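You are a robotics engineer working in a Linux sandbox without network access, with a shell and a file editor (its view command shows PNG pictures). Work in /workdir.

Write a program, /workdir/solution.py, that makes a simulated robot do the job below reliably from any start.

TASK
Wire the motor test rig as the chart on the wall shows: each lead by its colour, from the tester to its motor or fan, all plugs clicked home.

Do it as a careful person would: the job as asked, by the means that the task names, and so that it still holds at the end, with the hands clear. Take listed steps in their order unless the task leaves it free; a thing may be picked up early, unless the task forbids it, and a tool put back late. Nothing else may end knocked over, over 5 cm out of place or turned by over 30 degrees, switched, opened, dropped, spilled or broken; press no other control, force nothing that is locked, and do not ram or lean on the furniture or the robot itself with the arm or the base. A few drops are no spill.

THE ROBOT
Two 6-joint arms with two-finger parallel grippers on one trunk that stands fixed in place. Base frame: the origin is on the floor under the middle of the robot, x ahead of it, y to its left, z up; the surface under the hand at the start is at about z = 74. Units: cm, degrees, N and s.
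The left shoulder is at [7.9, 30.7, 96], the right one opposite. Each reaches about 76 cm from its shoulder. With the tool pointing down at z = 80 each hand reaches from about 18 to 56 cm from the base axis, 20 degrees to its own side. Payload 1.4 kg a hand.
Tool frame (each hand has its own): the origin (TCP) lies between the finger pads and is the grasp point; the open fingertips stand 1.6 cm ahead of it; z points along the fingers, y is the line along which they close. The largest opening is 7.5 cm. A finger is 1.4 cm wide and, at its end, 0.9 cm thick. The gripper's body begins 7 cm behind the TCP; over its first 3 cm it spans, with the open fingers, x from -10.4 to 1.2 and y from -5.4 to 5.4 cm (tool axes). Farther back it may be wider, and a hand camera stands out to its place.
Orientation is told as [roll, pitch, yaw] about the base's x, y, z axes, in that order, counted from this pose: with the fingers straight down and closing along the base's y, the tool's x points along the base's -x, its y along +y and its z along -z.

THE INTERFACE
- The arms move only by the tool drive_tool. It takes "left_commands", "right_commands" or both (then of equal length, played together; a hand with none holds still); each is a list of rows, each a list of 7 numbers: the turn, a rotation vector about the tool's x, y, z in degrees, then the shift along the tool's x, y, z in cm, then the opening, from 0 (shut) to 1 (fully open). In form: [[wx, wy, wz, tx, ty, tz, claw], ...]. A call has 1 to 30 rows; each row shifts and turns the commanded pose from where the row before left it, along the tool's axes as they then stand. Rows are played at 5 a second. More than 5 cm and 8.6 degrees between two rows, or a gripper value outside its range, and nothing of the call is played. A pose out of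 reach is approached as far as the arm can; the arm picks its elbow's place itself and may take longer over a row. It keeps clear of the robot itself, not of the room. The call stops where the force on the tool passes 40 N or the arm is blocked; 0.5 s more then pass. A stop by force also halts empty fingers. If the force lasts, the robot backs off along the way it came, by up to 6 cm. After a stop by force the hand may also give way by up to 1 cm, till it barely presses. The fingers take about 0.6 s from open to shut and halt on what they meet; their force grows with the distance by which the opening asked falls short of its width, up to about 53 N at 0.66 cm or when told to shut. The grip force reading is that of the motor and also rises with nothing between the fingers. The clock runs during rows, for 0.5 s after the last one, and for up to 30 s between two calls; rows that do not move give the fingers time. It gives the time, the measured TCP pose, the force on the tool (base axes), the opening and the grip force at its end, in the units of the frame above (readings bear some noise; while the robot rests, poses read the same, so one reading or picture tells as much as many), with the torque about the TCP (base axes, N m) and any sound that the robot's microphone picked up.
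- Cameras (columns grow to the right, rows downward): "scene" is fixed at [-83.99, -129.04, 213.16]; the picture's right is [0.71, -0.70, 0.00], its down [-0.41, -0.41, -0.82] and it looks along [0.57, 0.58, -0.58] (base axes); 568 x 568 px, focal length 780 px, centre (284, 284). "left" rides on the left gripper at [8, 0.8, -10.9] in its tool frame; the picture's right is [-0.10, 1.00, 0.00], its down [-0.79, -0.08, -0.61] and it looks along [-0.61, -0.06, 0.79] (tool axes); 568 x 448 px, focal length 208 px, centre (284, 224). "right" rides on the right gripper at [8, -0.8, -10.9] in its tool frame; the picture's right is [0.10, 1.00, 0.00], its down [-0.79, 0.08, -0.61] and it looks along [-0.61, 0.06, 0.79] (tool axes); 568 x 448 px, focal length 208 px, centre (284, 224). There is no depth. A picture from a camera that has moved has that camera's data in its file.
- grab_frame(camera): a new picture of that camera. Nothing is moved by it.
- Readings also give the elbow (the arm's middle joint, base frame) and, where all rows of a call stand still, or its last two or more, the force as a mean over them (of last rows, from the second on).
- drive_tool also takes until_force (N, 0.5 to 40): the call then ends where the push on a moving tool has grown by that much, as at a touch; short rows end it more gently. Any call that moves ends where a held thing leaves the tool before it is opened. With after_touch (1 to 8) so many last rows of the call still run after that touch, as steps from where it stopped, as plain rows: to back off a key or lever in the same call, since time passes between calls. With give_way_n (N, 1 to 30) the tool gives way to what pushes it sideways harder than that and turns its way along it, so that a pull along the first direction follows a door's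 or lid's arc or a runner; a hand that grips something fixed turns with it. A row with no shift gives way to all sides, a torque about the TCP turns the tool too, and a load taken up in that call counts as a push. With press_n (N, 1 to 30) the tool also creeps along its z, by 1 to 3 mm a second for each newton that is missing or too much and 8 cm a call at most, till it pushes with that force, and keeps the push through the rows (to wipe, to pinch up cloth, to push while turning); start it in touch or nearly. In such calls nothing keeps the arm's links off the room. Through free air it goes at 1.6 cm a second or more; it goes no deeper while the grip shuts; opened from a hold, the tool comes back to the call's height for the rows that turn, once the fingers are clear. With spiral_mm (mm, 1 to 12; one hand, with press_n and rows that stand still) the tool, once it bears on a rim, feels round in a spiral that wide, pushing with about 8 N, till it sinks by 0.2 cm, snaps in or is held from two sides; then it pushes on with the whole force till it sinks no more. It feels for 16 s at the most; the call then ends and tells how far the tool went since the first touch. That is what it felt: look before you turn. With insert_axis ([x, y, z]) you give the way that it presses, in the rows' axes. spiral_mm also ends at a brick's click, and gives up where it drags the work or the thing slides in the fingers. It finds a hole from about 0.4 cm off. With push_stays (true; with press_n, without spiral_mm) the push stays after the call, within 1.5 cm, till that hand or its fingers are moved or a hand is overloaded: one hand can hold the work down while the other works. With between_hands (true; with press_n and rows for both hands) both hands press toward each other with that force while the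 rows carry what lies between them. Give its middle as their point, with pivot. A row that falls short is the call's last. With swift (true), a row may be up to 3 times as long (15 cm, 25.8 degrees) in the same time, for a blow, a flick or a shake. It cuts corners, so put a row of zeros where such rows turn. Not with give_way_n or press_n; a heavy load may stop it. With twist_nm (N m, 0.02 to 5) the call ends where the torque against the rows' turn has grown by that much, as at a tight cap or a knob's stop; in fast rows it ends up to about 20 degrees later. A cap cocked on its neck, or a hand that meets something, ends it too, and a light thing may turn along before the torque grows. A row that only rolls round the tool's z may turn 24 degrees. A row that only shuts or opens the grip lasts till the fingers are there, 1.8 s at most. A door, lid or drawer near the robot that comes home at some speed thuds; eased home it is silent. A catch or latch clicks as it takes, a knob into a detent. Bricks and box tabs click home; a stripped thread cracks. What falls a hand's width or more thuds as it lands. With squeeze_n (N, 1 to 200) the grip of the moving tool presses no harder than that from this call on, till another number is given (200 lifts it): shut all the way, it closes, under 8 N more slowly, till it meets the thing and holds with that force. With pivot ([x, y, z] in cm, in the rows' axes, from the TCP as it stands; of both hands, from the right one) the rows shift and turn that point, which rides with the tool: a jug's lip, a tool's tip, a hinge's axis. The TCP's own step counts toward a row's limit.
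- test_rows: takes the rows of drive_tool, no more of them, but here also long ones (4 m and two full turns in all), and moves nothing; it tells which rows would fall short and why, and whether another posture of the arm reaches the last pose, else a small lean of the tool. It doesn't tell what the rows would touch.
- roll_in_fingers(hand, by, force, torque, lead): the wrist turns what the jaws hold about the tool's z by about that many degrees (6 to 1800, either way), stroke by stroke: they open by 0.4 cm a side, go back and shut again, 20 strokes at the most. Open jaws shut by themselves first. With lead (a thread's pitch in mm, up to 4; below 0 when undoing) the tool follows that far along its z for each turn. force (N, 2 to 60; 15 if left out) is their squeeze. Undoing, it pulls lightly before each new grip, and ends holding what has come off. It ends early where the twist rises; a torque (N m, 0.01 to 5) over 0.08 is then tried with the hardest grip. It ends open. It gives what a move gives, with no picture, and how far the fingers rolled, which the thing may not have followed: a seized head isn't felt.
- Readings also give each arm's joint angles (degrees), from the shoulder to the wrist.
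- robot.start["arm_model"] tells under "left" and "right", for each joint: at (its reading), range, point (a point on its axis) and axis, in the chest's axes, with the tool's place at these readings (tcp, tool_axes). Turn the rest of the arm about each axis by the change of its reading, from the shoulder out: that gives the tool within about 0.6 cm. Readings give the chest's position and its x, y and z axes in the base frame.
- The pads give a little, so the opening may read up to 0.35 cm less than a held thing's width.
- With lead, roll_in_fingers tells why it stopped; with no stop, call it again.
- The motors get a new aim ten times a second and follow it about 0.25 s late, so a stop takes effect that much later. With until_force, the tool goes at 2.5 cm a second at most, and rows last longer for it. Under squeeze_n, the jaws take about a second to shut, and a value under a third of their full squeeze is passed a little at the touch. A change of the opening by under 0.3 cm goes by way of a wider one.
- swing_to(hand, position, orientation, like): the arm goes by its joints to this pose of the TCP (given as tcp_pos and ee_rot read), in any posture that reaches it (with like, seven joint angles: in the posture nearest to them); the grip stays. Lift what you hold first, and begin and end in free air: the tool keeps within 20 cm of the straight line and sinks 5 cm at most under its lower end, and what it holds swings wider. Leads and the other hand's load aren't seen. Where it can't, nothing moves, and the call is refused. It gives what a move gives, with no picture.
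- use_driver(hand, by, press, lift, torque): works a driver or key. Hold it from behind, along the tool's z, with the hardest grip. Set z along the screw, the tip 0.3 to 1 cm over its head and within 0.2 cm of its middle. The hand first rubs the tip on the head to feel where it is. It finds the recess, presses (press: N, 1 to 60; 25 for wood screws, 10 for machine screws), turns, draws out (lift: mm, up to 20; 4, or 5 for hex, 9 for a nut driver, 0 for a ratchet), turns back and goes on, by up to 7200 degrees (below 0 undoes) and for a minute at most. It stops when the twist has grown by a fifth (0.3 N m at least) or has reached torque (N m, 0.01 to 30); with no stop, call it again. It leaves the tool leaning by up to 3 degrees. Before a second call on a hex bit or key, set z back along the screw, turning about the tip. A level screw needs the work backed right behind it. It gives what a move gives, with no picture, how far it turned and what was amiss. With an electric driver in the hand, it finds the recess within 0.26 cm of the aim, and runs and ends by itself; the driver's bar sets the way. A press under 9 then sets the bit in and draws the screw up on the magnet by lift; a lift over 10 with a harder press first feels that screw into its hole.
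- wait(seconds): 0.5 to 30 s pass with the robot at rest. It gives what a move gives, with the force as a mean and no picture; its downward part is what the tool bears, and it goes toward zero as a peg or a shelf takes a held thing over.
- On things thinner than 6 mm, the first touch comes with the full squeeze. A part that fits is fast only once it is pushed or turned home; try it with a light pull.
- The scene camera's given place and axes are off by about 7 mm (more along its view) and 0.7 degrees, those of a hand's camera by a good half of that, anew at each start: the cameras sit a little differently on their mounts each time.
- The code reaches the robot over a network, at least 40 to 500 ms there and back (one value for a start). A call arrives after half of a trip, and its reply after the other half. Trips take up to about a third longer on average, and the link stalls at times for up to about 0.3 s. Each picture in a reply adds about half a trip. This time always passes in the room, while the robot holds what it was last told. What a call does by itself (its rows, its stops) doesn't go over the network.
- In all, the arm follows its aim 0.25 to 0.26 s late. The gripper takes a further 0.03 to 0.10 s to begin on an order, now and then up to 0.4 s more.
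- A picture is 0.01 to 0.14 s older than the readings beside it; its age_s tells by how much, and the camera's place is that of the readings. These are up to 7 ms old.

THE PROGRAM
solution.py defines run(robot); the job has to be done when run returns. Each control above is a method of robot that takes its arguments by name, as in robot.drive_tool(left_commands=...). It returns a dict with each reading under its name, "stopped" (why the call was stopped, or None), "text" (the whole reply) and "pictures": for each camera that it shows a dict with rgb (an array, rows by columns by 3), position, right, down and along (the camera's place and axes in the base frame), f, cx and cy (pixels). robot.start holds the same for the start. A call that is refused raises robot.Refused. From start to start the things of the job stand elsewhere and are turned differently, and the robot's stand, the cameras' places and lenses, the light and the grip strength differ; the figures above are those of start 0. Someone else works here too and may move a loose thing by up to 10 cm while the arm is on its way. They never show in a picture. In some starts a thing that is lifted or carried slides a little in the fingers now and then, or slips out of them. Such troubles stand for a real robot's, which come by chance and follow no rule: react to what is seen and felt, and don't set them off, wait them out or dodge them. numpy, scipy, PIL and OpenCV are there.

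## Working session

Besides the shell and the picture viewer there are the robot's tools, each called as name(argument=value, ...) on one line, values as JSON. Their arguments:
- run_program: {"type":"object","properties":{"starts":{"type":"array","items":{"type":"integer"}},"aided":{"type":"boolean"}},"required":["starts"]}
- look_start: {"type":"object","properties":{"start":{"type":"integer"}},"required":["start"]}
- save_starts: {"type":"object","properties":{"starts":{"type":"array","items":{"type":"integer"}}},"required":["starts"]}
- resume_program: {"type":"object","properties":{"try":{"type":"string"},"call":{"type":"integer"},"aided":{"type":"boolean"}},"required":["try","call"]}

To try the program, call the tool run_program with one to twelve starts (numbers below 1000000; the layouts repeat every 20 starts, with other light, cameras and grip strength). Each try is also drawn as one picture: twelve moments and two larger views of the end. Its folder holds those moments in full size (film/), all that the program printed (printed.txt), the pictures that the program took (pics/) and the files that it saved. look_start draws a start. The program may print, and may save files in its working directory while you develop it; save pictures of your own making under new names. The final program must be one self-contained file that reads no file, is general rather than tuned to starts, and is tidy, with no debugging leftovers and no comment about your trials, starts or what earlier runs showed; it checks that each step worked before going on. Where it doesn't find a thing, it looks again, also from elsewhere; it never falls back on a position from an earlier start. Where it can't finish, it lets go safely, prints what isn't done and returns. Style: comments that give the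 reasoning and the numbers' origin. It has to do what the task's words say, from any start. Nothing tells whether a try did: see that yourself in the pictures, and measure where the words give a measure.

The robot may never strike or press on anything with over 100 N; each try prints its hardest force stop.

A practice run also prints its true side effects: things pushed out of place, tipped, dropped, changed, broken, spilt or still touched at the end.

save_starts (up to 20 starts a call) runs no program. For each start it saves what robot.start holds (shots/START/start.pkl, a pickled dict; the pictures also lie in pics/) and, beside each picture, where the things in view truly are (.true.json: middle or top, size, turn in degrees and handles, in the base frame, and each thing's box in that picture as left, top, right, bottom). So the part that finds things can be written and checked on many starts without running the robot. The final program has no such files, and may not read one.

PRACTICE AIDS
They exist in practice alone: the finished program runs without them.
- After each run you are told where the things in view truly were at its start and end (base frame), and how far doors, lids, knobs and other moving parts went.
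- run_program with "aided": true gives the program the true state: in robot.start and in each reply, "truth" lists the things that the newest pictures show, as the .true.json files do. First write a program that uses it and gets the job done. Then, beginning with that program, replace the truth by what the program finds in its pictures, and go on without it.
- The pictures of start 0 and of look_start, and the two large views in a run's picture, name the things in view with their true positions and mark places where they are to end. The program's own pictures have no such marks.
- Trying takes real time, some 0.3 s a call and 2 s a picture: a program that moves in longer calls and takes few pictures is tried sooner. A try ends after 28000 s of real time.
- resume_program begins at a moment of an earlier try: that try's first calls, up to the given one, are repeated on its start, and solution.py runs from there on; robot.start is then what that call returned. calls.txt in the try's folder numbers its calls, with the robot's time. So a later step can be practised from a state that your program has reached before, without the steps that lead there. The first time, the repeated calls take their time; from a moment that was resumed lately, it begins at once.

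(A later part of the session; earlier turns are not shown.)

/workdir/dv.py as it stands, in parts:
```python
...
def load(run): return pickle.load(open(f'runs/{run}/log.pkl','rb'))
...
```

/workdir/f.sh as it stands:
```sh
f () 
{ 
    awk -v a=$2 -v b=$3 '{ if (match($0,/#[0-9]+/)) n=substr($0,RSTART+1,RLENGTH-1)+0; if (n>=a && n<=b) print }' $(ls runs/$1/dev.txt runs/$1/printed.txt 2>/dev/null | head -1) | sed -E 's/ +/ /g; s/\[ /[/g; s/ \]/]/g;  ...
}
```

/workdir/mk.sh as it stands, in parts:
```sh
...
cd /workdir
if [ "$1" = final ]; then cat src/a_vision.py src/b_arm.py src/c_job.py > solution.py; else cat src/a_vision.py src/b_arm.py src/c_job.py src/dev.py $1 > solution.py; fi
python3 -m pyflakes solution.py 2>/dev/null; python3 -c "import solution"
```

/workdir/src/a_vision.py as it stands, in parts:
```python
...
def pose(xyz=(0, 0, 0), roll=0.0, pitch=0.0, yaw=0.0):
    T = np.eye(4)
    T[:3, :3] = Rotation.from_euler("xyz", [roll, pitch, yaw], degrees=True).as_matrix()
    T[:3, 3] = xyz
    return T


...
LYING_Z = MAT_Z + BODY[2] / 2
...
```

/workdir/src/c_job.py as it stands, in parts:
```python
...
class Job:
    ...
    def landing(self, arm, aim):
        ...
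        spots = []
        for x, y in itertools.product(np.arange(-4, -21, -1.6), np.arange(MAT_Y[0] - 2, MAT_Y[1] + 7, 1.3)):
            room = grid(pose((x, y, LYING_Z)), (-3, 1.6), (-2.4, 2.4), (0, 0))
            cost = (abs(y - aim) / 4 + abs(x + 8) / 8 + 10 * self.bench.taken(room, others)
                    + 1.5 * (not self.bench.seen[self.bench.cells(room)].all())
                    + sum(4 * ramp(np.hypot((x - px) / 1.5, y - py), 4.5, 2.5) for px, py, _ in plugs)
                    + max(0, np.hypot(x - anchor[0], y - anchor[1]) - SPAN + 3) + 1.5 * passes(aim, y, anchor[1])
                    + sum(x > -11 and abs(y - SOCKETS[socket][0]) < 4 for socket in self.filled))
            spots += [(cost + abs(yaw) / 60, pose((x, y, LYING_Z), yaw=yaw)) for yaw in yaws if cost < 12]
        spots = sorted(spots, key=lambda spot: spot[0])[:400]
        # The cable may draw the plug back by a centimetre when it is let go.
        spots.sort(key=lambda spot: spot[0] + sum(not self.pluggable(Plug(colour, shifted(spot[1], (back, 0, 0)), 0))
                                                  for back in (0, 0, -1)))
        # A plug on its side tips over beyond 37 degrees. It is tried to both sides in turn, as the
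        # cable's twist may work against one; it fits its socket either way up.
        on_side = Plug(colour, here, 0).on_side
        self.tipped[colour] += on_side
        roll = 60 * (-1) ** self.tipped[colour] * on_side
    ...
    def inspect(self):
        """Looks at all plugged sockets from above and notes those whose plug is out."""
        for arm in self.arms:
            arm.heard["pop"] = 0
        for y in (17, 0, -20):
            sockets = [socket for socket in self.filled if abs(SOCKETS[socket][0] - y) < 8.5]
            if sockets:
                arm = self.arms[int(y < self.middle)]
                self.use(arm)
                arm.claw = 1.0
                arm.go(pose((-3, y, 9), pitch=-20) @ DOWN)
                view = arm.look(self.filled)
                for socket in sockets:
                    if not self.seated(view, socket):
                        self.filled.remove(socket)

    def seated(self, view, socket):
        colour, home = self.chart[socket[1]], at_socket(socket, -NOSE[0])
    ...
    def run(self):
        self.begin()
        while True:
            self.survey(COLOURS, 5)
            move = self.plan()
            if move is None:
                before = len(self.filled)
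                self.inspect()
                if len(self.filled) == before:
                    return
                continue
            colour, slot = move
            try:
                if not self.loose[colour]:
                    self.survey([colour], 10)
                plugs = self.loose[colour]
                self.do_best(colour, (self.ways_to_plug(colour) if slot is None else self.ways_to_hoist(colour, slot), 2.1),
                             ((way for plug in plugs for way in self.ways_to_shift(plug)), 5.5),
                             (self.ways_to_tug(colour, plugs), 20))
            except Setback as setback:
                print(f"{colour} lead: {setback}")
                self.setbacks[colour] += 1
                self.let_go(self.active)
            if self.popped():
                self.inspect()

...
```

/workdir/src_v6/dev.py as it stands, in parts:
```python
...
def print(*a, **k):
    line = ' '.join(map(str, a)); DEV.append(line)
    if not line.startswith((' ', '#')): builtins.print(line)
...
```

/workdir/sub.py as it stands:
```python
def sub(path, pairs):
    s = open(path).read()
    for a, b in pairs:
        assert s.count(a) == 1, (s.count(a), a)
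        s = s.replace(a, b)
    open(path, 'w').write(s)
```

```bash
cd /workdir; cat mp.py; python3 mp.py 021_start113 355 680; . ./f.sh; f 021_start113 474 660 | grep -E "ways|arc|survey" | cut -c1-170
```

```text
import glob,sys
from PIL import Image,ImageDraw
run=sys.argv[1]; lo,hi=int(sys.argv[2]),int(sys.argv[3])
fs=sorted((int(f.split('_')[-1][:-4]),f) for f in glob.glob(f'runs/{run}/map_*.png')); fs=[(n,f) for n,f in fs if lo<=n<=hi][:21]
w,h=600,214
im=Image.new('RGB',(w*3,h*((len(fs)+2)//3)))
for k,(n,f) in enumerate(fs):
    a=Image.open(f).resize((w,h),Image.LANCZOS); d=ImageDraw.Draw(a); d.text((4,4),str(n),fill=(255,255,0))
    for y in (22.2,14.8,7.4,3.7,0,-3.7,-7.4,-14.8,-21.3,-27.9): d.line([((48-y)/94*w,0),((48-y)/94*w,6)],fill=(255,0,255),width=3)
    im.paste(a,((k%3)*w,(k//3)*h))
im.save('view/a.png')
 #478 survey -> 2 views r(-13,6,-73 s0.5) g(-4,29,21 s0.7) g(-4,35,14 s0.6)
 ways plug 0.0 l y6 l50.0 testerX
 ways shift 3.8 l y6 l20 | 3.9 l y6 l40 | 4.0 l y6 l20 | 4.0 l y6 l20 
 #489 arc -> top 10 end [-8.8 7.7 -3.25] [-0.2 0.1 60.]
 #499 survey -> 2 views r(-9,4,-99 s0.5) g(-4,29,20 s0.6) g(-4,35,14 s0.6)
 ways plug 
 ways shift 7.2 r y4 l20 | 7.3 r y4 l40 | 7.4 r y4 l20 | 7.4 r y4 l20 
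 #510 survey -> 1 views r(-10,11,-106 s0.4) g(-4,29,21 s0.7) g(-4,35,15 s0.6)
 ways plug 
 ways shift 4.2 r y11 l20 | 4.3 r y11 l40 | 5.2 r y11 l20 | 5.3 r y11 l40 
 #524 survey -> 1 views r(-11,11,-108 s0.4) g(-4,29,20 s0.7) g(-4,35,15 s0.5)
 ways plug 
 ways shift 5.3 r y11 l40 | 5.5 r y11 l40 | 5.6 r y11 l0 | 5.7 r y11 l-10 
 #535 arc -> top 11 end [-8.8 7.7 -3.03] [-0. 12.5 -100.]
 #545 survey -> 2 views r(-9,7,-100 s0.5) g(-4,29,20 s0.6) g(-4,35,15 s0.5)
 ways plug 
 ways shift 6.2 r y7 l20 | 6.2 r y7 l0 | 6.3 r y7 l40 | 6.3 r y7 l-10 
 #556 survey -> 1 views r(-9,14,-113 SIDE s0.4) g(-4,29,14 s0.6) g(-4,35,13 s0.6)
 ways plug 
 ways shift 4.8 r y14 l20 | 4.9 r y14 l40 | 5.0 r y14 l20 | 5.0 l y14 l0 
 #563 survey -> 1 views r(-9,14,-112 SIDE s0.3) g(-4,29,14 s0.6) g(-4,35,12 s0.6)
 ways plug 
 ways shift 6.1 r y14 l40 | 6.2 r y14 l0 | 6.3 l y14 l0 | 6.3 r y14 l40 
 #569 survey -> 1 views r(-9,14,-114 s0.3) g(-4,29,14 s0.7) g(-4,35,12 s0.6)
 ways plug 
 ways shift 6.1 r y14 l40 | 6.1 l y14 l0 | 6.2 r y14 l0 | 6.2 l y14 l0 
 #580 arc -> top 12 end [-10.4 9. -2.75] [-0.4 23.8 -60.]
 #590 survey -> 2 views r(-10,8,-97 s0.2) g(-4,29,14 s0.7) g(-4,35,12 s0.6)
 ways plug 
 ways shift 5.0 r y8 l20 | 5.1 r y8 l40 | 5.2 r y8 l20 | 5.3 r y8 l40 
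 #604 survey -> 1 views r(-17,10,-134 s0.6) g(-4,29,14 s0.7) g(-4,35,13 s0.6)
 ways plug 
 ways shift 3.7 l y10 l-18 | 3.9 l y10 l-18 | 3.9 l y10 l-18 | 4.0 r y10 l-18 
 #614 arc -> top 14 end [-8.8 10.3 -3.05] [-0.5 10.6 -100.]
 #621 survey -> 1 views r(-8,10,-96 s0.5) g(-4,29,14 s0.7) g(-4,35,12 s0.6)
 ways plug 
 ways shift 6.1 r y10 l40 | 6.2 r y10 l20 | 6.4 r y10 l0 | 7.2 r y10 l20 
 #632 survey -> 1 views r(-10,15,-114 s0.4) g(-4,29,14 s0.7) g(-4,35,12 s0.6)
 ways plug 
 ways shift 5.9 r y15 l40 | 5.9 l y15 l0 | 6.0 l y15 l0 | 6.0 r y15 l0 
 #643 arc -> top 14 end [-8.8 7.7 -2.72] [0.5 25.2 -100.]
 #653 survey -> 2 views r(-8,8,-92 s0.5) g(-4,29,14 s0.6) g(-4,35,13 s0.6)
 ways plug 1.2 l y8 l50.0 testerX
```

View /workdir/view/a.png

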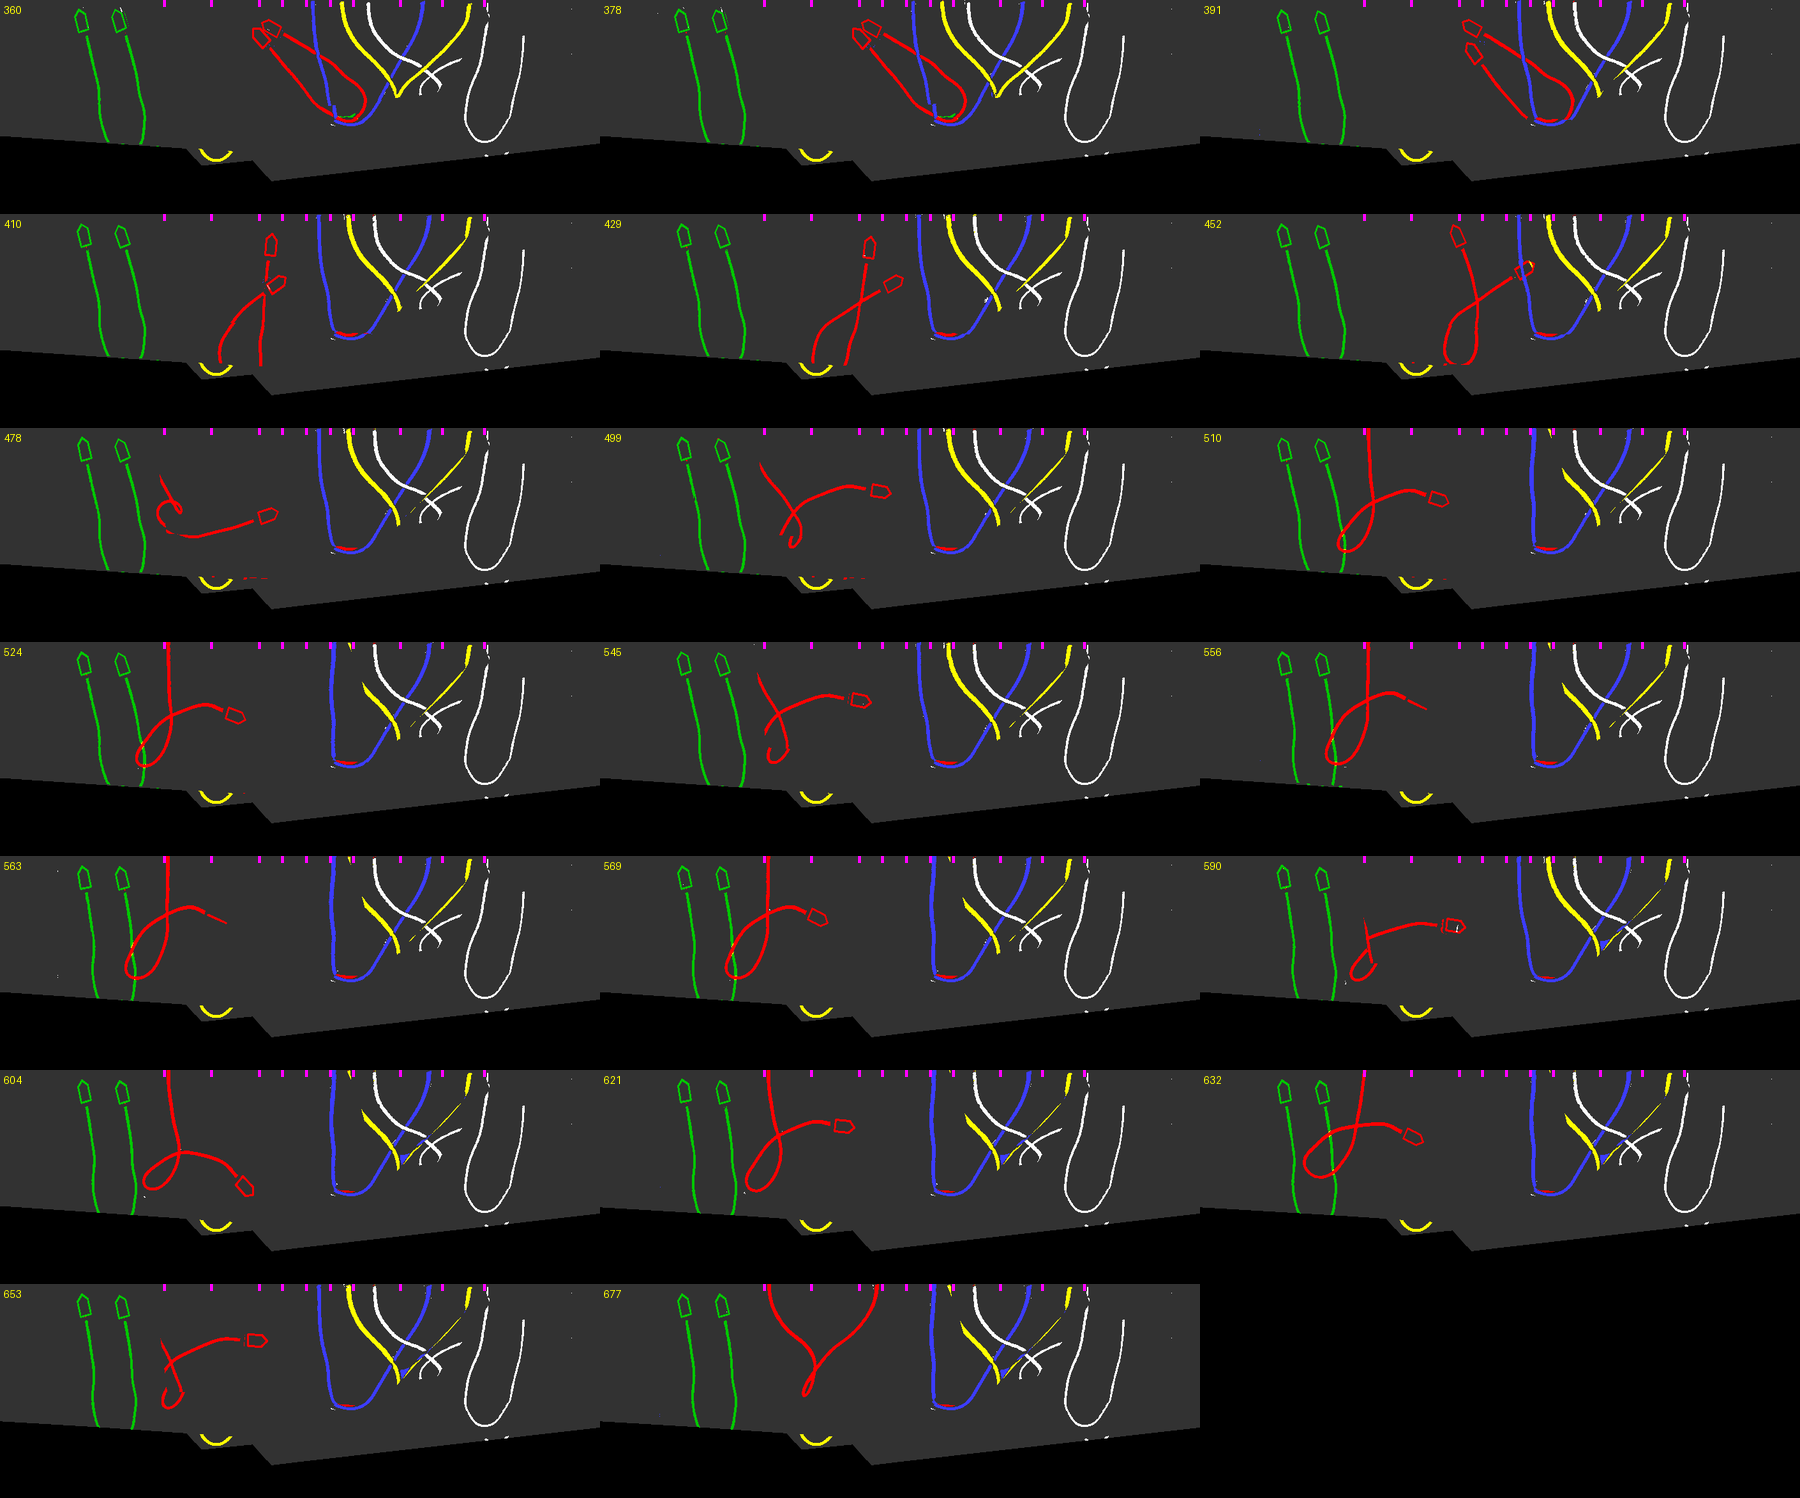

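```bash
cd /workdir; python3 - <<'E'
import pickle
L=pickle.load(open('runs/021_start113/log.pkl','rb'))
for e in L:
    if e['n'] in (479,): print(e['n'],e['name'],e['r']['text'][:900])
E
grep -h TEST runs/021_*/dev.txt | sed -E 's/#[0-9]+//; s/[0-9.]+/N/g' | sort | uniq -c | sort -rn | head; . ./f.sh; f 021_start113 46 128 | grep -vE "follow|look" | cut -c1-170
```

```text
479 test_rows left hand would fall short: row 5 (row 5: the arm would meet the robot's body; short by 2.8 cm and 23.0 degrees; another posture of the arm reaches the last pose)
      1     TEST left hand would fall short: row N (row N: the arm would meet the robot's body; short by N cm and N degree
 #46 survey -> 4 views r(-6,-13,20 s0.7) r(-8,-8,20 s0.6) g(-13,20,-21 s0.6) g(-11,25,-20 s0.5) b(-15,-20,-33 s0.6) b(-18,-25,-32 s0.5) y(-4,15,4 s0.5) y(-5,21,5 s0.5) w(
 #46 plan -> ('red', 8) caught br rb_ awkward 0s
 ways hoist 0.5 r y-13 l20 | 0.5 r y-13 l40 | 0.8 r y-8 l20 
#48 t81 hoist <right red [-6.08 -12.89 -3.38] [-2. -1.3 19.8] s0.71 lean 20 back 0.5 turn 0> 8
 #58 pick -> held [-0.02 0. -0.48] [0. 0.2 0.] width 1.44
 #67 arc -> top 6 end [-8.8 3.8 -3.24] [-0.4 0.3 60.]
 #81 survey -> 4 views r(-8,4,58 s0.7) r(-9,8,43 s0.5) g(-13,20,-20 s0.6) g(-11,25,-20 s0.6) b(-15,-20,-28 s0.7) b(-18,-25,-32 s0.5) y(-4,16,6 s0.5) y(-5,21,4 s0.5) w(-4,
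 #81 plan -> ('blue', None) caught awkward 0s
 ways plug 
 ways shift 
 ways shift 3.1 r y-25 l-18 | 3.3 r y-25 l-18 | 3.3 r y-25 l-18 
#83 t140 shift <right blue [-17.92 -24.74 -3.65] [0.9 -0.8 -32.4] s0.47 lean -18 back -0.2 turn 0> -24.739565969641035
 #91 pick -> held [-0.04 0. -0.29] [0. -0.1 0.] width 1.47
 #92 arc -> top 10 end [-10.4 -26.1 -3.25] [-0.2 -0. -60.]
 #106 survey -> 4 views r(-9,4,59 s0.6) r(-9,8,43 s0.5) g(-13,20,-21 s0.6) g(-11,25,-20 s0.6) b(-4,-21,-36 s0.6) b(-10,-26,-55 s0.4) y(-4,15,5 s0.6) y(-5,21,6 s0.5) w(-4,
 #106 plan -> ('red', 37) caught br_ awkward 0s
 ways hoist 6.6 l y8 l20 | 7.0 l y4 l0 
 ways shift 2.9 r y4 l20 | 3.0 r y4 l40 | 3.1 r y4 l20 | 3.1 r y4 l20 
 ways shift 2.5 l y8 l20 | 2.7 r y8 l20 | 8.3 l y8 l20 | 8.5 l y8 l20 
#107 t172 shift <left red [-9.26 7.81 -3.47] [-0.5 0.3 42.9] s0.50 lean 20 back -0.1 turn 0> 7.812612121964508
 #117 pick -> held [0.06 0. -0.46] [0. 0.2 0.] width 1.44
 #118 arc -> top 6 end [-5.6 7.7 -3.25] [0.2 -0.1 60.]
 #128 survey -> 2 views r(-5,8,50 s0.5) r(-5,5,66 s0.5) g(-13,20,-21 s0.6) g(-11,25,-21 s0.6) b(-4,-21,-34 s0.7) b(-10,-26,-53 s0.6) y(-4,15,5 s0.5) y(-5,21,6 s0.5) w(-6,
 #128 plan -> ('blue', None) caught awkward 0s
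 ways plug 0.5 r y-21 l50.0 testerZ | 0.6 r y-21 l50.0 loadZ | 2.0 l y-21 l50.0 testerZ
```

```bash
cd /workdir; cat > e4.py <<'E'
from sub import sub
sub('src/c_job.py', [
("""            spots += [(cost + abs(yaw) / 60, pose((x, y, LYING_Z), yaw=yaw)) for yaw in yaws if cost < 12]
""", """            # Pointing toward the lead's other end, the plug would twist the cable into a loop.
            spots += [(cost + abs(yaw) / 60 * (1 + (yaw * (y - anchor[1]) < 0)), pose((x, y, LYING_Z), yaw=yaw))
                      for yaw in yaws if cost < 12]
"""),
("""                        self.filled.remove(socket)
""", """                        self.filled.remove(socket)
                        self.setbacks[self.chart[socket[1]]] += 1
"""),
("""            except Setback as setback:
                print(f"{colour} lead: {setback}")""", """            except (Setback, self.active.robot.Refused) as setback:
                print(f"{colour} lead: {setback}")"""),
])
E
python3 e4.py; ./mk.sh; awk 'length>120 {print FILENAME": "FNR": "length}' src/a_vision.py src/b_arm.py src/c_job.py
```

```text
src/c_job.py: 179: 123
src/c_job.py: 309: 132
src/c_job.py: 768: 124
```

run_program(starts=[133,137,153,157,122,123,124,126,127,130,131,132])

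```text
start 133: the program ran to its end; ended at 1135 s after 573 calls; force stops 0; side effects: none; picture: runs/022_start133/film.png
truly, at the start (base frame, cm): red lead middle [24.0, -22.9, 74.3]; red plug middle [33.1, -16.8, 74.6], turned -70.0 degrees; red plug middle [34.9, -21.7, 74.6], turned -70.0 degrees; green lead middle [18.7, 17.8, 74.3]; green plug middle [29.5, 16.3, 74.6], turned -112.0 degrees; green plug middle [27.6, 11.5, 74.6], turned -112.0 degrees; blue lead middle [15.7, -25.4, 74.4]; blue plug middle [26.0, -29.0, 74.6], turned -123.0 degrees; blue plug middle [23.1, -33.4, 74.6], turned -123.0 degrees; yellow lead middle [25.9, 6.9, 74.3]; yellow plug middle [36.0, 11.8, 74.6], turned -86.0 degrees; yellow plug middle [36.4, 6.7, 74.6], turned -86.0 degrees; white lead middle [25.1, -6.8, 74.3]; white plug middle [35.1, -2.2, 74.6], turned -79.0 degrees; white plug middle [36.1, -7.3, 74.6], turned -79.0 degrees
truly, at the end (base frame, cm): red lead middle [29.8, 5.9, 76.0]; red plug middle [39.8, 13.4, 77.9], turned -85.0 degrees; red plug middle [39.8, -1.4, 78.0], turned -91.0 degrees; green lead middle [30.6, 0.5, 76.4]; green plug middle [39.8, -5.1, 78.0], turned -91.0 degrees; green plug middle [39.8, 5.9, 78.0], turned -88.0 degrees; blue lead middle [29.8, -16.0, 76.1]; blue plug middle [39.8, -8.8, 78.0], turned -89.0 degrees; blue plug middle [39.7, -23.5, 78.0], turned -91.0 degrees; yellow lead middle [31.3, -21.3, 77.4]; yellow plug middle [39.8, -30.0, 77.9], turned -90.0 degrees; yellow plug middle [39.8, -12.6, 78.1], turned -87.0 degrees; white lead middle [31.8, -26.5, 76.7]; white plug middle [39.8, -36.4, 78.0], turned -94.0 degrees; white plug middle [39.8, -16.3, 78.0], turned -85.0 degrees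; folded orange t-shirt middle [9.1, -66.6, 77.1], turned -89.0 degrees
white lead: the plug didn't click home
All ten plugs are clicked home.
rig [39.85 -8.63 78.37  0.08] real 1602 cpu 91

start 137: the program ran to its end; ended at 699 s after 443 calls; force stops 0; side effects: none; picture: runs/022_start137/film.png
truly, at the start (base frame, cm): red lead middle [26.1, -14.7, 74.3]; red plug middle [35.4, -8.9, 74.6], turned -72.0 degrees; red plug middle [37.0, -13.9, 74.6], turned -72.0 degrees; green lead middle [16.1, 21.1, 74.3]; green plug middle [26.9, 22.8, 74.6], turned -95.0 degrees; green plug middle [26.4, 17.6, 74.6], turned -95.0 degrees; blue lead middle [26.2, -29.6, 74.3]; blue plug middle [35.7, -24.1, 74.6], turned -74.0 degrees; blue plug middle [37.1, -29.1, 74.6], turned -74.0 degrees; yellow lead middle [24.5, 10.0, 74.3]; yellow plug middle [33.8, 15.9, 74.6], turned -72.0 degrees; yellow plug middle [35.4, 10.9, 74.6], turned -72.0 degrees; white lead middle [25.1, 0.2, 74.3]; white plug middle [35.3, 4.1, 74.6], turned -83.0 degrees; white plug middle [36.0, -1.0, 74.6], turned -83.0 degrees
truly, at the end (base frame, cm): red lead middle [31.2, 16.0, 76.6]; red plug middle [39.8, 8.6, 78.1], turned -91.0 degrees; red plug middle [39.8, 23.4, 78.1], turned -88.0 degrees; green lead middle [29.6, 10.3, 76.1]; green plug middle [39.8, 16.0, 78.0], turned -89.0 degrees; green plug middle [39.8, 4.9, 78.0], turned -90.0 degrees; blue lead middle [31.3, -6.1, 76.3]; blue plug middle [39.8, -13.4, 78.0], turned -93.0 degrees; blue plug middle [39.8, 1.2, 78.0], turned -89.0 degrees; yellow lead middle [31.5, -11.2, 76.6]; yellow plug middle [39.8, -20.0, 78.0], turned -90.0 degrees; yellow plug middle [39.8, -2.6, 78.0], turned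 -88.0 degrees; white lead middle [32.0, -16.2, 76.9]; white plug middle [39.8, -26.5, 78.0], turned -91.0 degrees; white plug middle [39.8, -6.2, 78.0], turned -89.0 degrees; folded orange t-shirt middle [9.0, -56.6, 77.1], turned -89.0 degrees
All ten plugs are clicked home.
rig [41.71 -0.15 78.14 -2.38] real 1122 cpu 66

start 153: the program ran to its end; ended at 948 s after 626 calls; force stops 0; side effects: none; picture: runs/022_start153/film.png
truly, at the start (base frame, cm): red lead middle [24.0, -22.9, 74.3]; red plug middle [33.1, -16.8, 74.6], turned -70.0 degrees; red plug middle [34.9, -21.7, 74.6], turned -70.0 degrees; green lead middle [18.7, 17.8, 74.3]; green plug middle [29.5, 16.3, 74.6], turned -112.0 degrees; green plug middle [27.6, 11.5, 74.6], turned -112.0 degrees; blue lead middle [15.7, -25.4, 74.4]; blue plug middle [26.0, -29.0, 74.6], turned -123.0 degrees; blue plug middle [23.1, -33.4, 74.6], turned -123.0 degrees; yellow lead middle [25.9, 6.9, 74.3]; yellow plug middle [36.0, 11.8, 74.6], turned -86.0 degrees; yellow plug middle [36.4, 6.7, 74.6], turned -86.0 degrees; white lead middle [25.1, -6.8, 74.3]; white plug middle [35.1, -2.2, 74.6], turned -79.0 degrees; white plug middle [36.1, -7.3, 74.6], turned -79.0 degrees
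truly, at the end (base frame, cm): red lead middle [31.1, 6.1, 76.4]; red plug middle [39.8, -1.4, 78.1], turned -92.0 degrees; red plug middle [39.8, 13.5, 78.0], turned -89.0 degrees; green lead middle [29.6, 0.3, 76.2]; green plug middle [39.8, 6.0, 78.0], turned -89.0 degrees; green plug middle [39.8, -5.1, 78.1], turned -90.0 degrees; blue lead middle [30.8, -16.2, 75.7]; blue plug middle [39.7, -8.8, 78.0], turned -91.0 degrees; blue plug middle [39.7, -23.3, 77.8], turned -95.0 degrees; yellow lead middle [31.5, -21.1, 76.9]; yellow plug middle [39.8, -30.0, 78.0], turned -91.0 degrees; yellow plug middle [39.8, -12.5, 78.0], turned -89.0 degrees; white lead middle [30.5, -26.6, 76.2]; white plug middle [39.7, -16.3, 78.1], turned -84.0 degrees; white plug middle [39.9, -36.5, 78.0], turned -90.0 degrees; folded orange t-shirt middle [9.1, -66.6, 77.1], turned -89.0 degrees
All ten plugs are clicked home.
rig [39.73 -8.68 78.38  0.08] real 1574 cpu 120

start 157: the program ran to its end; ended at 680 s after 455 calls; force stops 0; side effects: none; picture: runs/022_start157/film.png
truly, at the start (base frame, cm): red lead middle [26.1, -14.7, 74.3]; red plug middle [35.4, -8.9, 74.6], turned -72.0 degrees; red plug middle [37.0, -13.9, 74.6], turned -72.0 degrees; green lead middle [16.1, 21.1, 74.3]; green plug middle [26.9, 22.8, 74.6], turned -95.0 degrees; green plug middle [26.4, 17.6, 74.6], turned -95.0 degrees; blue lead middle [26.2, -29.6, 74.3]; blue plug middle [35.7, -24.1, 74.6], turned -74.0 degrees; blue plug middle [37.1, -29.1, 74.6], turned -74.0 degrees; yellow lead middle [24.5, 10.0, 74.3]; yellow plug middle [33.8, 15.9, 74.6], turned -72.0 degrees; yellow plug middle [35.4, 10.9, 74.6], turned -72.0 degrees; white lead middle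 [25.1, 0.2, 74.3]; white plug middle [35.3, 4.1, 74.6], turned -83.0 degrees; white plug middle [36.0, -1.0, 74.6], turned -83.0 degrees
truly, at the end (base frame, cm): red lead middle [29.8, 16.3, 75.7]; red plug middle [39.7, 23.5, 77.8], turned -90.0 degrees; red plug middle [39.8, 8.6, 77.9], turned -90.0 degrees; green lead middle [29.6, 10.3, 76.1]; green plug middle [39.8, 16.0, 77.9], turned -90.0 degrees; green plug middle [39.8, 4.9, 78.0], turned -90.0 degrees; blue lead middle [31.2, -6.1, 76.3]; blue plug middle [39.7, -13.4, 78.0], turned -92.0 degrees; blue plug middle [39.8, 1.2, 78.1], turned -89.0 degrees; yellow lead middle [31.4, -11.0, 76.4]; yellow plug middle [39.7, -19.9, 78.0], turned -94.0 degrees; yellow plug middle [39.8, -2.5, 78.0], turned -89.0 degrees; white lead middle [32.0, -16.2, 76.8]; white plug middle [39.8, -26.5, 78.0], turned -90.0 degrees; white plug middle [39.8, -6.2, 78.0], turned -90.0 degrees; folded orange t-shirt middle [9.0, -56.6, 77.1], turned -89.0 degrees
All ten plugs are clicked home.
rig [41.72 -0.13 78.12 -2.39] real 1114 cpu 68

start 122: the program ran to its end; ended at 990 s after 590 calls; force stops 0; side effects: none; picture: runs/022_start122/film.png
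truly, at the start (base frame, cm): red lead middle [34.0, -12.3, 74.3]; red plug middle [44.4, -9.0, 74.6], turned -86.0 degrees; red plug middle [44.8, -14.2, 74.6], turned -86.0 degrees; green lead middle [33.7, 30.2, 74.3]; green plug middle [44.3, 27.5, 74.6], turned -118.0 degrees; green plug middle [41.8, 22.9, 74.6], turned -118.0 degrees; blue lead middle [27.3, -14.8, 74.4]; blue plug middle [37.4, -10.7, 74.6], turned -82.0 degrees; blue plug middle [38.2, -15.9, 74.6], turned -80.0 degrees; yellow lead middle [35.0, 7.4, 74.3]; yellow plug middle [44.5, 11.7, 74.6], turned -71.0 degrees; yellow plug middle [46.2, 6.8, 74.6], turned -71.0 degrees; white lead middle [30.5, 0.3, 74.3]; white plug middle [40.4, 4.9, 74.6], turned -79.0 degrees; white plug middle [41.4, -0.2, 74.6], turned -79.0 degrees
truly, at the end (base frame, cm): red lead middle [41.2, 16.1, 76.5]; red plug middle [49.8, 8.6, 78.1], turned -91.0 degrees; red plug middle [49.8, 23.5, 78.1], turned -89.0 degrees; green lead middle [39.6, 10.3, 76.2]; green plug middle [49.8, 16.0, 78.0], turned -89.0 degrees; green plug middle [49.8, 4.9, 78.0], turned -90.0 degrees; blue lead middle [39.9, -5.8, 75.9]; blue plug middle [49.8, 1.1, 78.0], turned -88.0 degrees; blue plug middle [49.8, -13.4, 78.0], turned -95.0 degrees; yellow lead middle [41.7, -11.1, 76.4]; yellow plug middle [49.8, -20.0, 78.2], turned -90.0 degrees; yellow plug middle [49.8, -2.5, 77.9], turned -88.0 degrees; white lead middle [40.5, -16.2, 76.2]; white plug middle [49.8, -6.2, 78.1], turned -89.0 degrees; white plug middle [49.7, -26.4, 78.0], turned -95.0 degrees; folded orange t-shirt middle [19.0, -56.6, 77.1], turned -89.0 degrees
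yellow lead: the plug didn't click home
All ten plugs are clicked home.
rig [49.7   2.78 78.26  2.06] real 1603 cpu 95

start 123: the program ran to its end; ended at 925 s after 538 calls; force stops 0; side effects: none; picture: runs/022_start123/film.png
truly, at the start (base frame, cm): red lead middle [24.9, -23.8, 74.3]; red plug middle [32.6, -16.0, 74.6], turned -58.0 degrees; red plug middle [35.3, -20.4, 74.6], turned -58.0 degrees; green lead middle [30.6, 7.8, 74.4]; green plug middle [39.5, 14.0, 74.6], turned -70.0 degrees; green plug middle [41.6, 9.2, 74.6], turned -69.0 degrees; blue lead middle [22.5, -34.5, 74.3]; blue plug middle [33.1, -31.7, 74.6], turned -89.0 degrees; blue plug middle [33.2, -36.9, 74.6], turned -89.0 degrees; yellow lead middle [30.7, 3.2, 74.4]; yellow plug middle [41.9, 2.0, 74.6], turned -109.0 degrees; yellow plug middle [39.3, -2.9, 74.6], turned -106.0 degrees; white lead middle [23.9, -7.0, 74.3]; white plug middle [34.7, -5.4, 74.6], turned -95.0 degrees; white plug middle [34.2, -10.6, 74.6], turned -95.0 degrees
truly, at the end (base frame, cm): red lead middle [34.8, 6.0, 76.3]; red plug middle [44.8, 13.5, 78.1], turned -89.0 degrees; red plug middle [44.8, -1.4, 78.0], turned -90.0 degrees; green lead middle [34.6, 0.3, 76.1]; green plug middle [44.8, 6.0, 78.0], turned -88.0 degrees; green plug middle [44.8, -5.1, 78.0], turned -91.0 degrees; blue lead middle [36.3, -16.0, 76.3]; blue plug middle [44.7, -23.4, 78.1], turned -94.0 degrees; blue plug middle [44.8, -8.8, 78.0], turned -88.0 degrees; yellow lead middle [35.1, -21.5, 75.9]; yellow plug middle [44.8, -12.6, 78.0], turned -86.0 degrees; yellow plug middle [44.7, -29.9, 78.0], turned -92.0 degrees; white lead middle [36.4, -26.0, 77.1]; white plug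 middle [44.8, -36.4, 78.0], turned -94.0 degrees; white plug middle [44.8, -16.3, 78.1], turned -88.0 degrees; folded orange t-shirt middle [14.1, -66.6, 77.1], turned -89.0 degrees
blue lead: the hand was stopped on its way
All ten plugs are clicked home.
rig [45.21 -9.5  78.4  -1.07] real 1519 cpu 93

start 124: the program ran to its end; ended at 753 s after 488 calls; force stops 0; side effects: none; picture: runs/022_start124/film.png
truly, at the start (base frame, cm): red lead middle [36.3, -16.4, 74.3]; red plug middle [45.4, -10.3, 74.6], turned -71.0 degrees; red plug middle [47.2, -15.2, 74.6], turned -70.0 degrees; green lead middle [35.2, 25.8, 74.4]; green plug middle [45.1, 30.3, 74.6], turned -79.0 degrees; green plug middle [46.1, 25.2, 74.6], turned -80.0 degrees; blue lead middle [27.7, -19.6, 74.4]; blue plug middle [38.3, -16.2, 74.6], turned -82.0 degrees; blue plug middle [38.3, -21.1, 74.6], turned -85.0 degrees; yellow lead middle [35.7, 17.9, 74.3]; yellow plug middle [46.2, 14.8, 74.6], turned -120.0 degrees; yellow plug middle [43.6, 10.3, 74.6], turned -120.0 degrees; white lead middle [34.8, 7.6, 74.3]; white plug middle [45.4, 5.1, 74.6], turned -117.0 degrees; white plug middle [43.0, 0.4, 74.6], turned -117.0 degrees
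truly, at the end (base frame, cm): red lead middle [41.2, 16.1, 76.5]; red plug middle [49.8, 8.6, 78.1], turned -91.0 degrees; red plug middle [49.8, 23.5, 78.0], turned -90.0 degrees; green lead middle [39.6, 10.3, 76.0]; green plug middle [49.8, 16.0, 78.0], turned -90.0 degrees; green plug middle [49.8, 4.9, 78.1], turned -90.0 degrees; blue lead middle [41.3, -6.1, 76.4]; blue plug middle [49.7, -13.4, 78.1], turned -92.0 degrees; blue plug middle [49.8, 1.2, 78.0], turned -89.0 degrees; yellow lead middle [41.2, -11.2, 76.7]; yellow plug middle [49.8, -20.0, 77.9], turned -90.0 degrees; yellow plug middle [49.7, -2.5, 78.0], turned -88.0 degrees; white lead middle [40.5, -16.6, 76.1]; white plug middle [49.7, -6.3, 78.1], turned -84.0 degrees; white plug middle [49.8, -26.5, 78.1], turned -90.0 degrees; folded orange t-shirt middle [19.1, -56.6, 77.1], turned -89.0 degrees
All ten plugs are clicked home.
rig [50.47  1.57 78.2   0.89] real 1258 cpu 89

start 126: the program ran to its end; ended at 675 s after 459 calls; force stops 0; side effects: none; picture: runs/022_start126/film.png
truly, at the start (base frame, cm): red lead middle [21.4, -7.9, 74.4]; red plug middle [31.7, -3.6, 74.6], turned -82.0 degrees; red plug middle [32.2, -9.7, 74.6], turned -85.0 degrees; green lead middle [28.2, 14.2, 74.4]; green plug middle [38.9, 17.2, 74.6], turned -86.0 degrees; green plug middle [38.6, 13.2, 74.6], turned -80.0 degrees; blue lead middle [26.0, -32.0, 74.3]; blue plug middle [35.8, -27.1, 74.6], turned -78.0 degrees; blue plug middle [36.9, -32.2, 74.6], turned -78.0 degrees; yellow lead middle [29.3, 9.1, 74.3]; yellow plug middle [40.1, 7.0, 74.6], turned -113.0 degrees; yellow plug middle [37.9, 2.5, 74.6], turned -113.0 degrees; white lead middle [28.8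, -3.2, 74.3]; white plug middle [39.7, -3.9, 74.6], turned -107.0 degrees; white plug middle [38.2, -8.8, 74.6], turned -102.0 degrees
truly, at the end (base frame, cm): red lead middle [34.8, 11.0, 76.3]; red plug middle [44.8, 18.5, 78.0], turned -90.0 degrees; red plug middle [44.8, 3.6, 78.0], turned -90.0 degrees; green lead middle [34.7, 5.4, 76.1]; green plug middle [44.8, 11.0, 78.0], turned -90.0 degrees; green plug middle [44.8, -0.1, 78.1], turned -90.0 degrees; blue lead middle [36.3, -11.0, 76.4]; blue plug middle [44.8, -18.4, 78.1], turned -92.0 degrees; blue plug middle [44.8, -3.8, 78.1], turned -89.0 degrees; yellow lead middle [36.2, -16.0, 76.9]; yellow plug middle [44.8, -24.9, 78.0], turned -91.0 degrees; yellow plug middle [44.8, -7.5, 78.1], turned -90.0 degrees; white lead middle [35.5, -21.2, 76.1]; white plug middle [44.8, -11.2, 78.1], turned -89.0 degrees; folded orange t-shirt middle [14.1, -61.6, 77.1], turned -89.0 degrees; folded orange t-shirt middle [14.4, -61.2, 75.0], turned -91.0 degrees
All ten plugs are clicked home.
rig [47.38 -2.11 77.93  2.35] real 1150 cpu 78

start 127: the program ran to its end; ended at 872 s after 486 calls; force stops 0; side effects: none; picture: runs/022_start127/film.png
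truly, at the start (base frame, cm): red lead middle [29.1, -13.0, 74.3]; red plug middle [40.0, -11.8, 74.6], turned -97.0 degrees; red plug middle [39.3, -17.0, 74.6], turned -97.0 degrees; green lead middle [29.7, 19.7, 74.3]; green plug middle [39.3, 24.9, 74.6], turned -75.0 degrees; green plug middle [40.6, 19.9, 74.6], turned -75.0 degrees; blue lead middle [21.5, -18.9, 74.3]; blue plug middle [32.2, -21.5, 74.6], turned -117.0 degrees; blue plug middle [29.8, -26.1, 74.6], turned -117.0 degrees; yellow lead middle [24.6, 11.9, 74.3]; yellow plug middle [35.3, 9.5, 74.6], turned -117.0 degrees; yellow plug middle [33.0, 4.8, 74.6], turned -117.0 degrees; white lead middle [27.7, -2.5, 74.3]; white plug middle [38.2, 0.7, 74.6], turned -87.0 degrees; white plug middle [38.4, -4.5, 74.6], turned -87.0 degrees
truly, at the end (base frame, cm): red lead middle [36.1, 11.1, 76.4]; red plug middle [44.8, 3.6, 77.9], turned -90.0 degrees; red plug middle [44.7, 18.4, 78.1], turned -88.0 degrees; green lead middle [34.7, 5.4, 76.1]; green plug middle [44.8, 11.0, 78.0], turned -90.0 degrees; green plug middle [44.8, -0.1, 78.1], turned -90.0 degrees; blue lead middle [36.3, -11.0, 76.3]; blue plug middle [44.8, -18.4, 78.0], turned -94.0 degrees; blue plug middle [44.8, -3.8, 78.0], turned -89.0 degrees; yellow lead middle [36.3, -16.0, 76.7]; yellow plug middle [44.8, -24.9, 77.9], turned -93.0 degrees; yellow plug middle [44.8, -7.5, 78.1], turned -87.0 degrees; white lead middle [36.9, -21.2, 77.0]; white plug middle [44.6, -31.4, 78.2], turned -94.0 degrees; white plug middle [44.8, -11.3, 78.0], turned -87.0 degrees; folded orange t-shirt middle [14.1, -61.6, 77.1], turned -89.0 degrees
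All ten plugs are clicked home.
rig [47.34 -4.36 78.03 -0.36] real 1372 cpu 78

start 130: the program ran to its end; ended at 677 s after 398 calls; force stops 0; side effects: none; picture: runs/022_start130/film.png
truly, at the start (base frame, cm): red lead middle [26.6, -5.9, 74.4]; red plug middle [36.7, -10.1, 74.6], turned -125.0 degrees; red plug middle [33.5, -14.4, 74.6], turned -128.0 degrees; green lead middle [27.6, 23.1, 74.3]; green plug middle [38.4, 24.2, 74.6], turned -98.0 degrees; green plug middle [37.7, 19.0, 74.6], turned -98.0 degrees; blue lead middle [29.9, -18.4, 74.3]; blue plug middle [40.9, -15.5, 74.6], turned -103.0 degrees; blue plug middle [39.7, -20.6, 74.6], turned -103.0 degrees; yellow lead middle [26.9, 13.8, 74.3]; yellow plug middle [37.8, 14.7, 74.6], turned -99.0 degrees; yellow plug middle [37.0, 9.6, 74.6], turned -99.0 degrees; white lead middle [30.2, -5.6, 74.4]; white plug middle [39.5, 0.2, 74.6], turned -73.0 degrees; white plug middle [41.1, -4.8, 74.6], turned -71.0 degrees
truly, at the end (base frame, cm): red lead middle [36.2, 16.2, 76.5]; red plug middle [44.8, 8.7, 78.1], turned -92.0 degrees; red plug middle [44.8, 23.5, 78.1], turned -89.0 degrees; green lead middle [34.5, 10.3, 76.1]; green plug middle [44.7, 16.0, 78.0], turned -90.0 degrees; green plug middle [44.8, 4.9, 78.0], turned -90.0 degrees; blue lead middle [36.4, -6.2, 76.4]; blue plug middle [44.8, -13.5, 78.1], turned -91.0 degrees; blue plug middle [44.8, 1.2, 78.1], turned -90.0 degrees; yellow lead middle [36.6, -11.4, 76.3]; yellow plug middle [44.8, -20.0, 78.0], turned -90.0 degrees; yellow plug middle [44.8, -2.6, 78.0], turned -85.0 degrees; white lead middle [35.5, -16.1, 76.1]; white plug middle [44.8, -6.2, 78.1], turned -90.0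 degrees; white plug middle [44.8, -26.4, 78.0], turned -95.0 degrees; folded orange t-shirt middle [14.0, -56.6, 77.1], turned -89.0 degrees
All ten plugs are clicked home.
rig [45.65  1.6  78.39  1.15] real 1046 cpu 65

start 131: the program ran to its end; ended at 809 s after 493 calls; force stops 0; side effects: none; picture: runs/022_start131/film.png
truly, at the start (base frame, cm): red lead middle [27.9, -12.2, 74.3]; red plug middle [38.5, -9.6, 74.6], turned -90.0 degrees; red plug middle [38.5, -14.8, 74.6], turned -90.0 degrees; green lead middle [24.1, 22.5, 74.3]; green plug middle [35.0, 23.0, 74.6], turned -101.0 degrees; green plug middle [34.0, 17.9, 74.6], turned -101.0 degrees; blue lead middle [32.2, -22.6, 74.3]; blue plug middle [42.8, -19.7, 74.6], turned -88.0 degrees; blue plug middle [42.9, -24.9, 74.6], turned -88.0 degrees; yellow lead middle [29.7, 13.1, 74.3]; yellow plug middle [40.6, 11.8, 74.6], turned -110.0 degrees; yellow plug middle [38.8, 6.9, 74.6], turned -110.0 degrees; white lead middle [34.6, -4.6, 74.3]; white plug middle [45.5, -3.2, 74.6], turned -96.0 degrees; white plug middle [44.9, -8.4, 74.6], turned -96.0 degrees
truly, at the end (base frame, cm): red lead middle [39.8, 15.9, 76.3]; red plug middle [49.8, 23.5, 78.0], turned -89.0 degrees; red plug middle [49.8, 8.6, 78.1], turned -90.0 degrees; green lead middle [39.6, 10.4, 76.1]; green plug middle [49.7, 16.0, 78.0], turned -90.0 degrees; green plug middle [49.8, 5.0, 78.0], turned -91.0 degrees; blue lead middle [39.8, -6.1, 76.0]; blue plug middle [49.8, 1.2, 78.0], turned -88.0 degrees; blue plug middle [49.7, -13.5, 78.0], turned -90.0 degrees; yellow lead middle [41.4, -11.0, 76.6]; yellow plug middle [49.8, -19.8, 77.9], turned -95.0 degrees; yellow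 plug middle [49.8, -2.5, 78.0], turned -88.0 degrees; white lead middle [40.5, -16.1, 76.3]; white plug middle [49.8, -6.2, 78.0], turned -89.0 degrees; white plug middle [49.8, -26.4, 77.9], turned -91.0 degrees; folded orange t-shirt middle [19.1, -56.6, 77.1], turned -89.0 degrees
All ten plugs are clicked home.
rig [51.83 -0.69 78.08 -2.02] real 1317 cpu 96

start 132: the program ran to its end; ended at 857 s after 509 calls; force stops 0; side effects: none; picture: runs/022_start132/film.png
truly, at the start (base frame, cm): red lead middle [29.4, -11.4, 74.3]; red plug middle [40.2, -13.0, 74.6], turned -112.0 degrees; red plug middle [38.3, -17.9, 74.6], turned -112.0 degrees; green lead middle [27.6, 23.7, 74.3]; green plug middle [38.5, 23.3, 74.6], turned -106.0 degrees; green plug middle [37.1, 18.3, 74.6], turned -106.0 degrees; blue lead middle [25.2, -21.8, 74.3]; blue plug middle [35.2, -26.3, 74.6], turned -128.0 degrees; blue plug middle [32.0, -30.4, 74.6], turned -128.0 degrees; yellow lead middle [31.0, 3.8, 74.3]; yellow plug middle [41.3, 7.4, 74.6], turned -82.0 degrees; yellow plug middle [41.9, 2.3, 74.6], turned -83.0 degrees; white lead middle [31.6, -3.5, 74.3]; white plug middle [42.5, -1.4, 74.6], turned -94.0 degrees; white plug middle [42.0, -6.6, 74.6], turned -94.0 degrees
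truly, at the end (base frame, cm): red lead middle [36.1, 10.9, 76.3]; red plug middle [44.8, 3.6, 77.8], turned -90.0 degrees; red plug middle [44.7, 18.4, 78.1], turned -86.0 degrees; green lead middle [34.6, 5.4, 76.1]; green plug middle [44.8, 11.0, 78.1], turned -90.0 degrees; green plug middle [44.8, -0.1, 78.1], turned -90.0 degrees; blue lead middle [36.3, -11.1, 76.3]; blue plug middle [44.8, -18.4, 78.0], turned -92.0 degrees; blue plug middle [44.8, -3.9, 78.0], turned -89.0 degrees; yellow lead middle [36.2, -16.1, 76.9]; yellow plug middle [44.9, -25.0, 78.0], turned -90.0 degrees; yellow plug middle [44.8, -7.5, 78.0], turned -89.0 degrees; white lead middle [35.4, -21.2, 76.1]; white plug middle [44.8, -11.2, 78.0], turned -88.0 degrees; white plug middle [44.7, -31.4, 78.1], turned -94.0 degrees; folded orange t-shirt middle [14.0, -61.6, 77.1], turned -89.0 degrees
yellow lead: the plug slipped out
All ten plugs are clicked home.
rig [44.99 -3.51 78.4   0.05] real 1379 cpu 85
```

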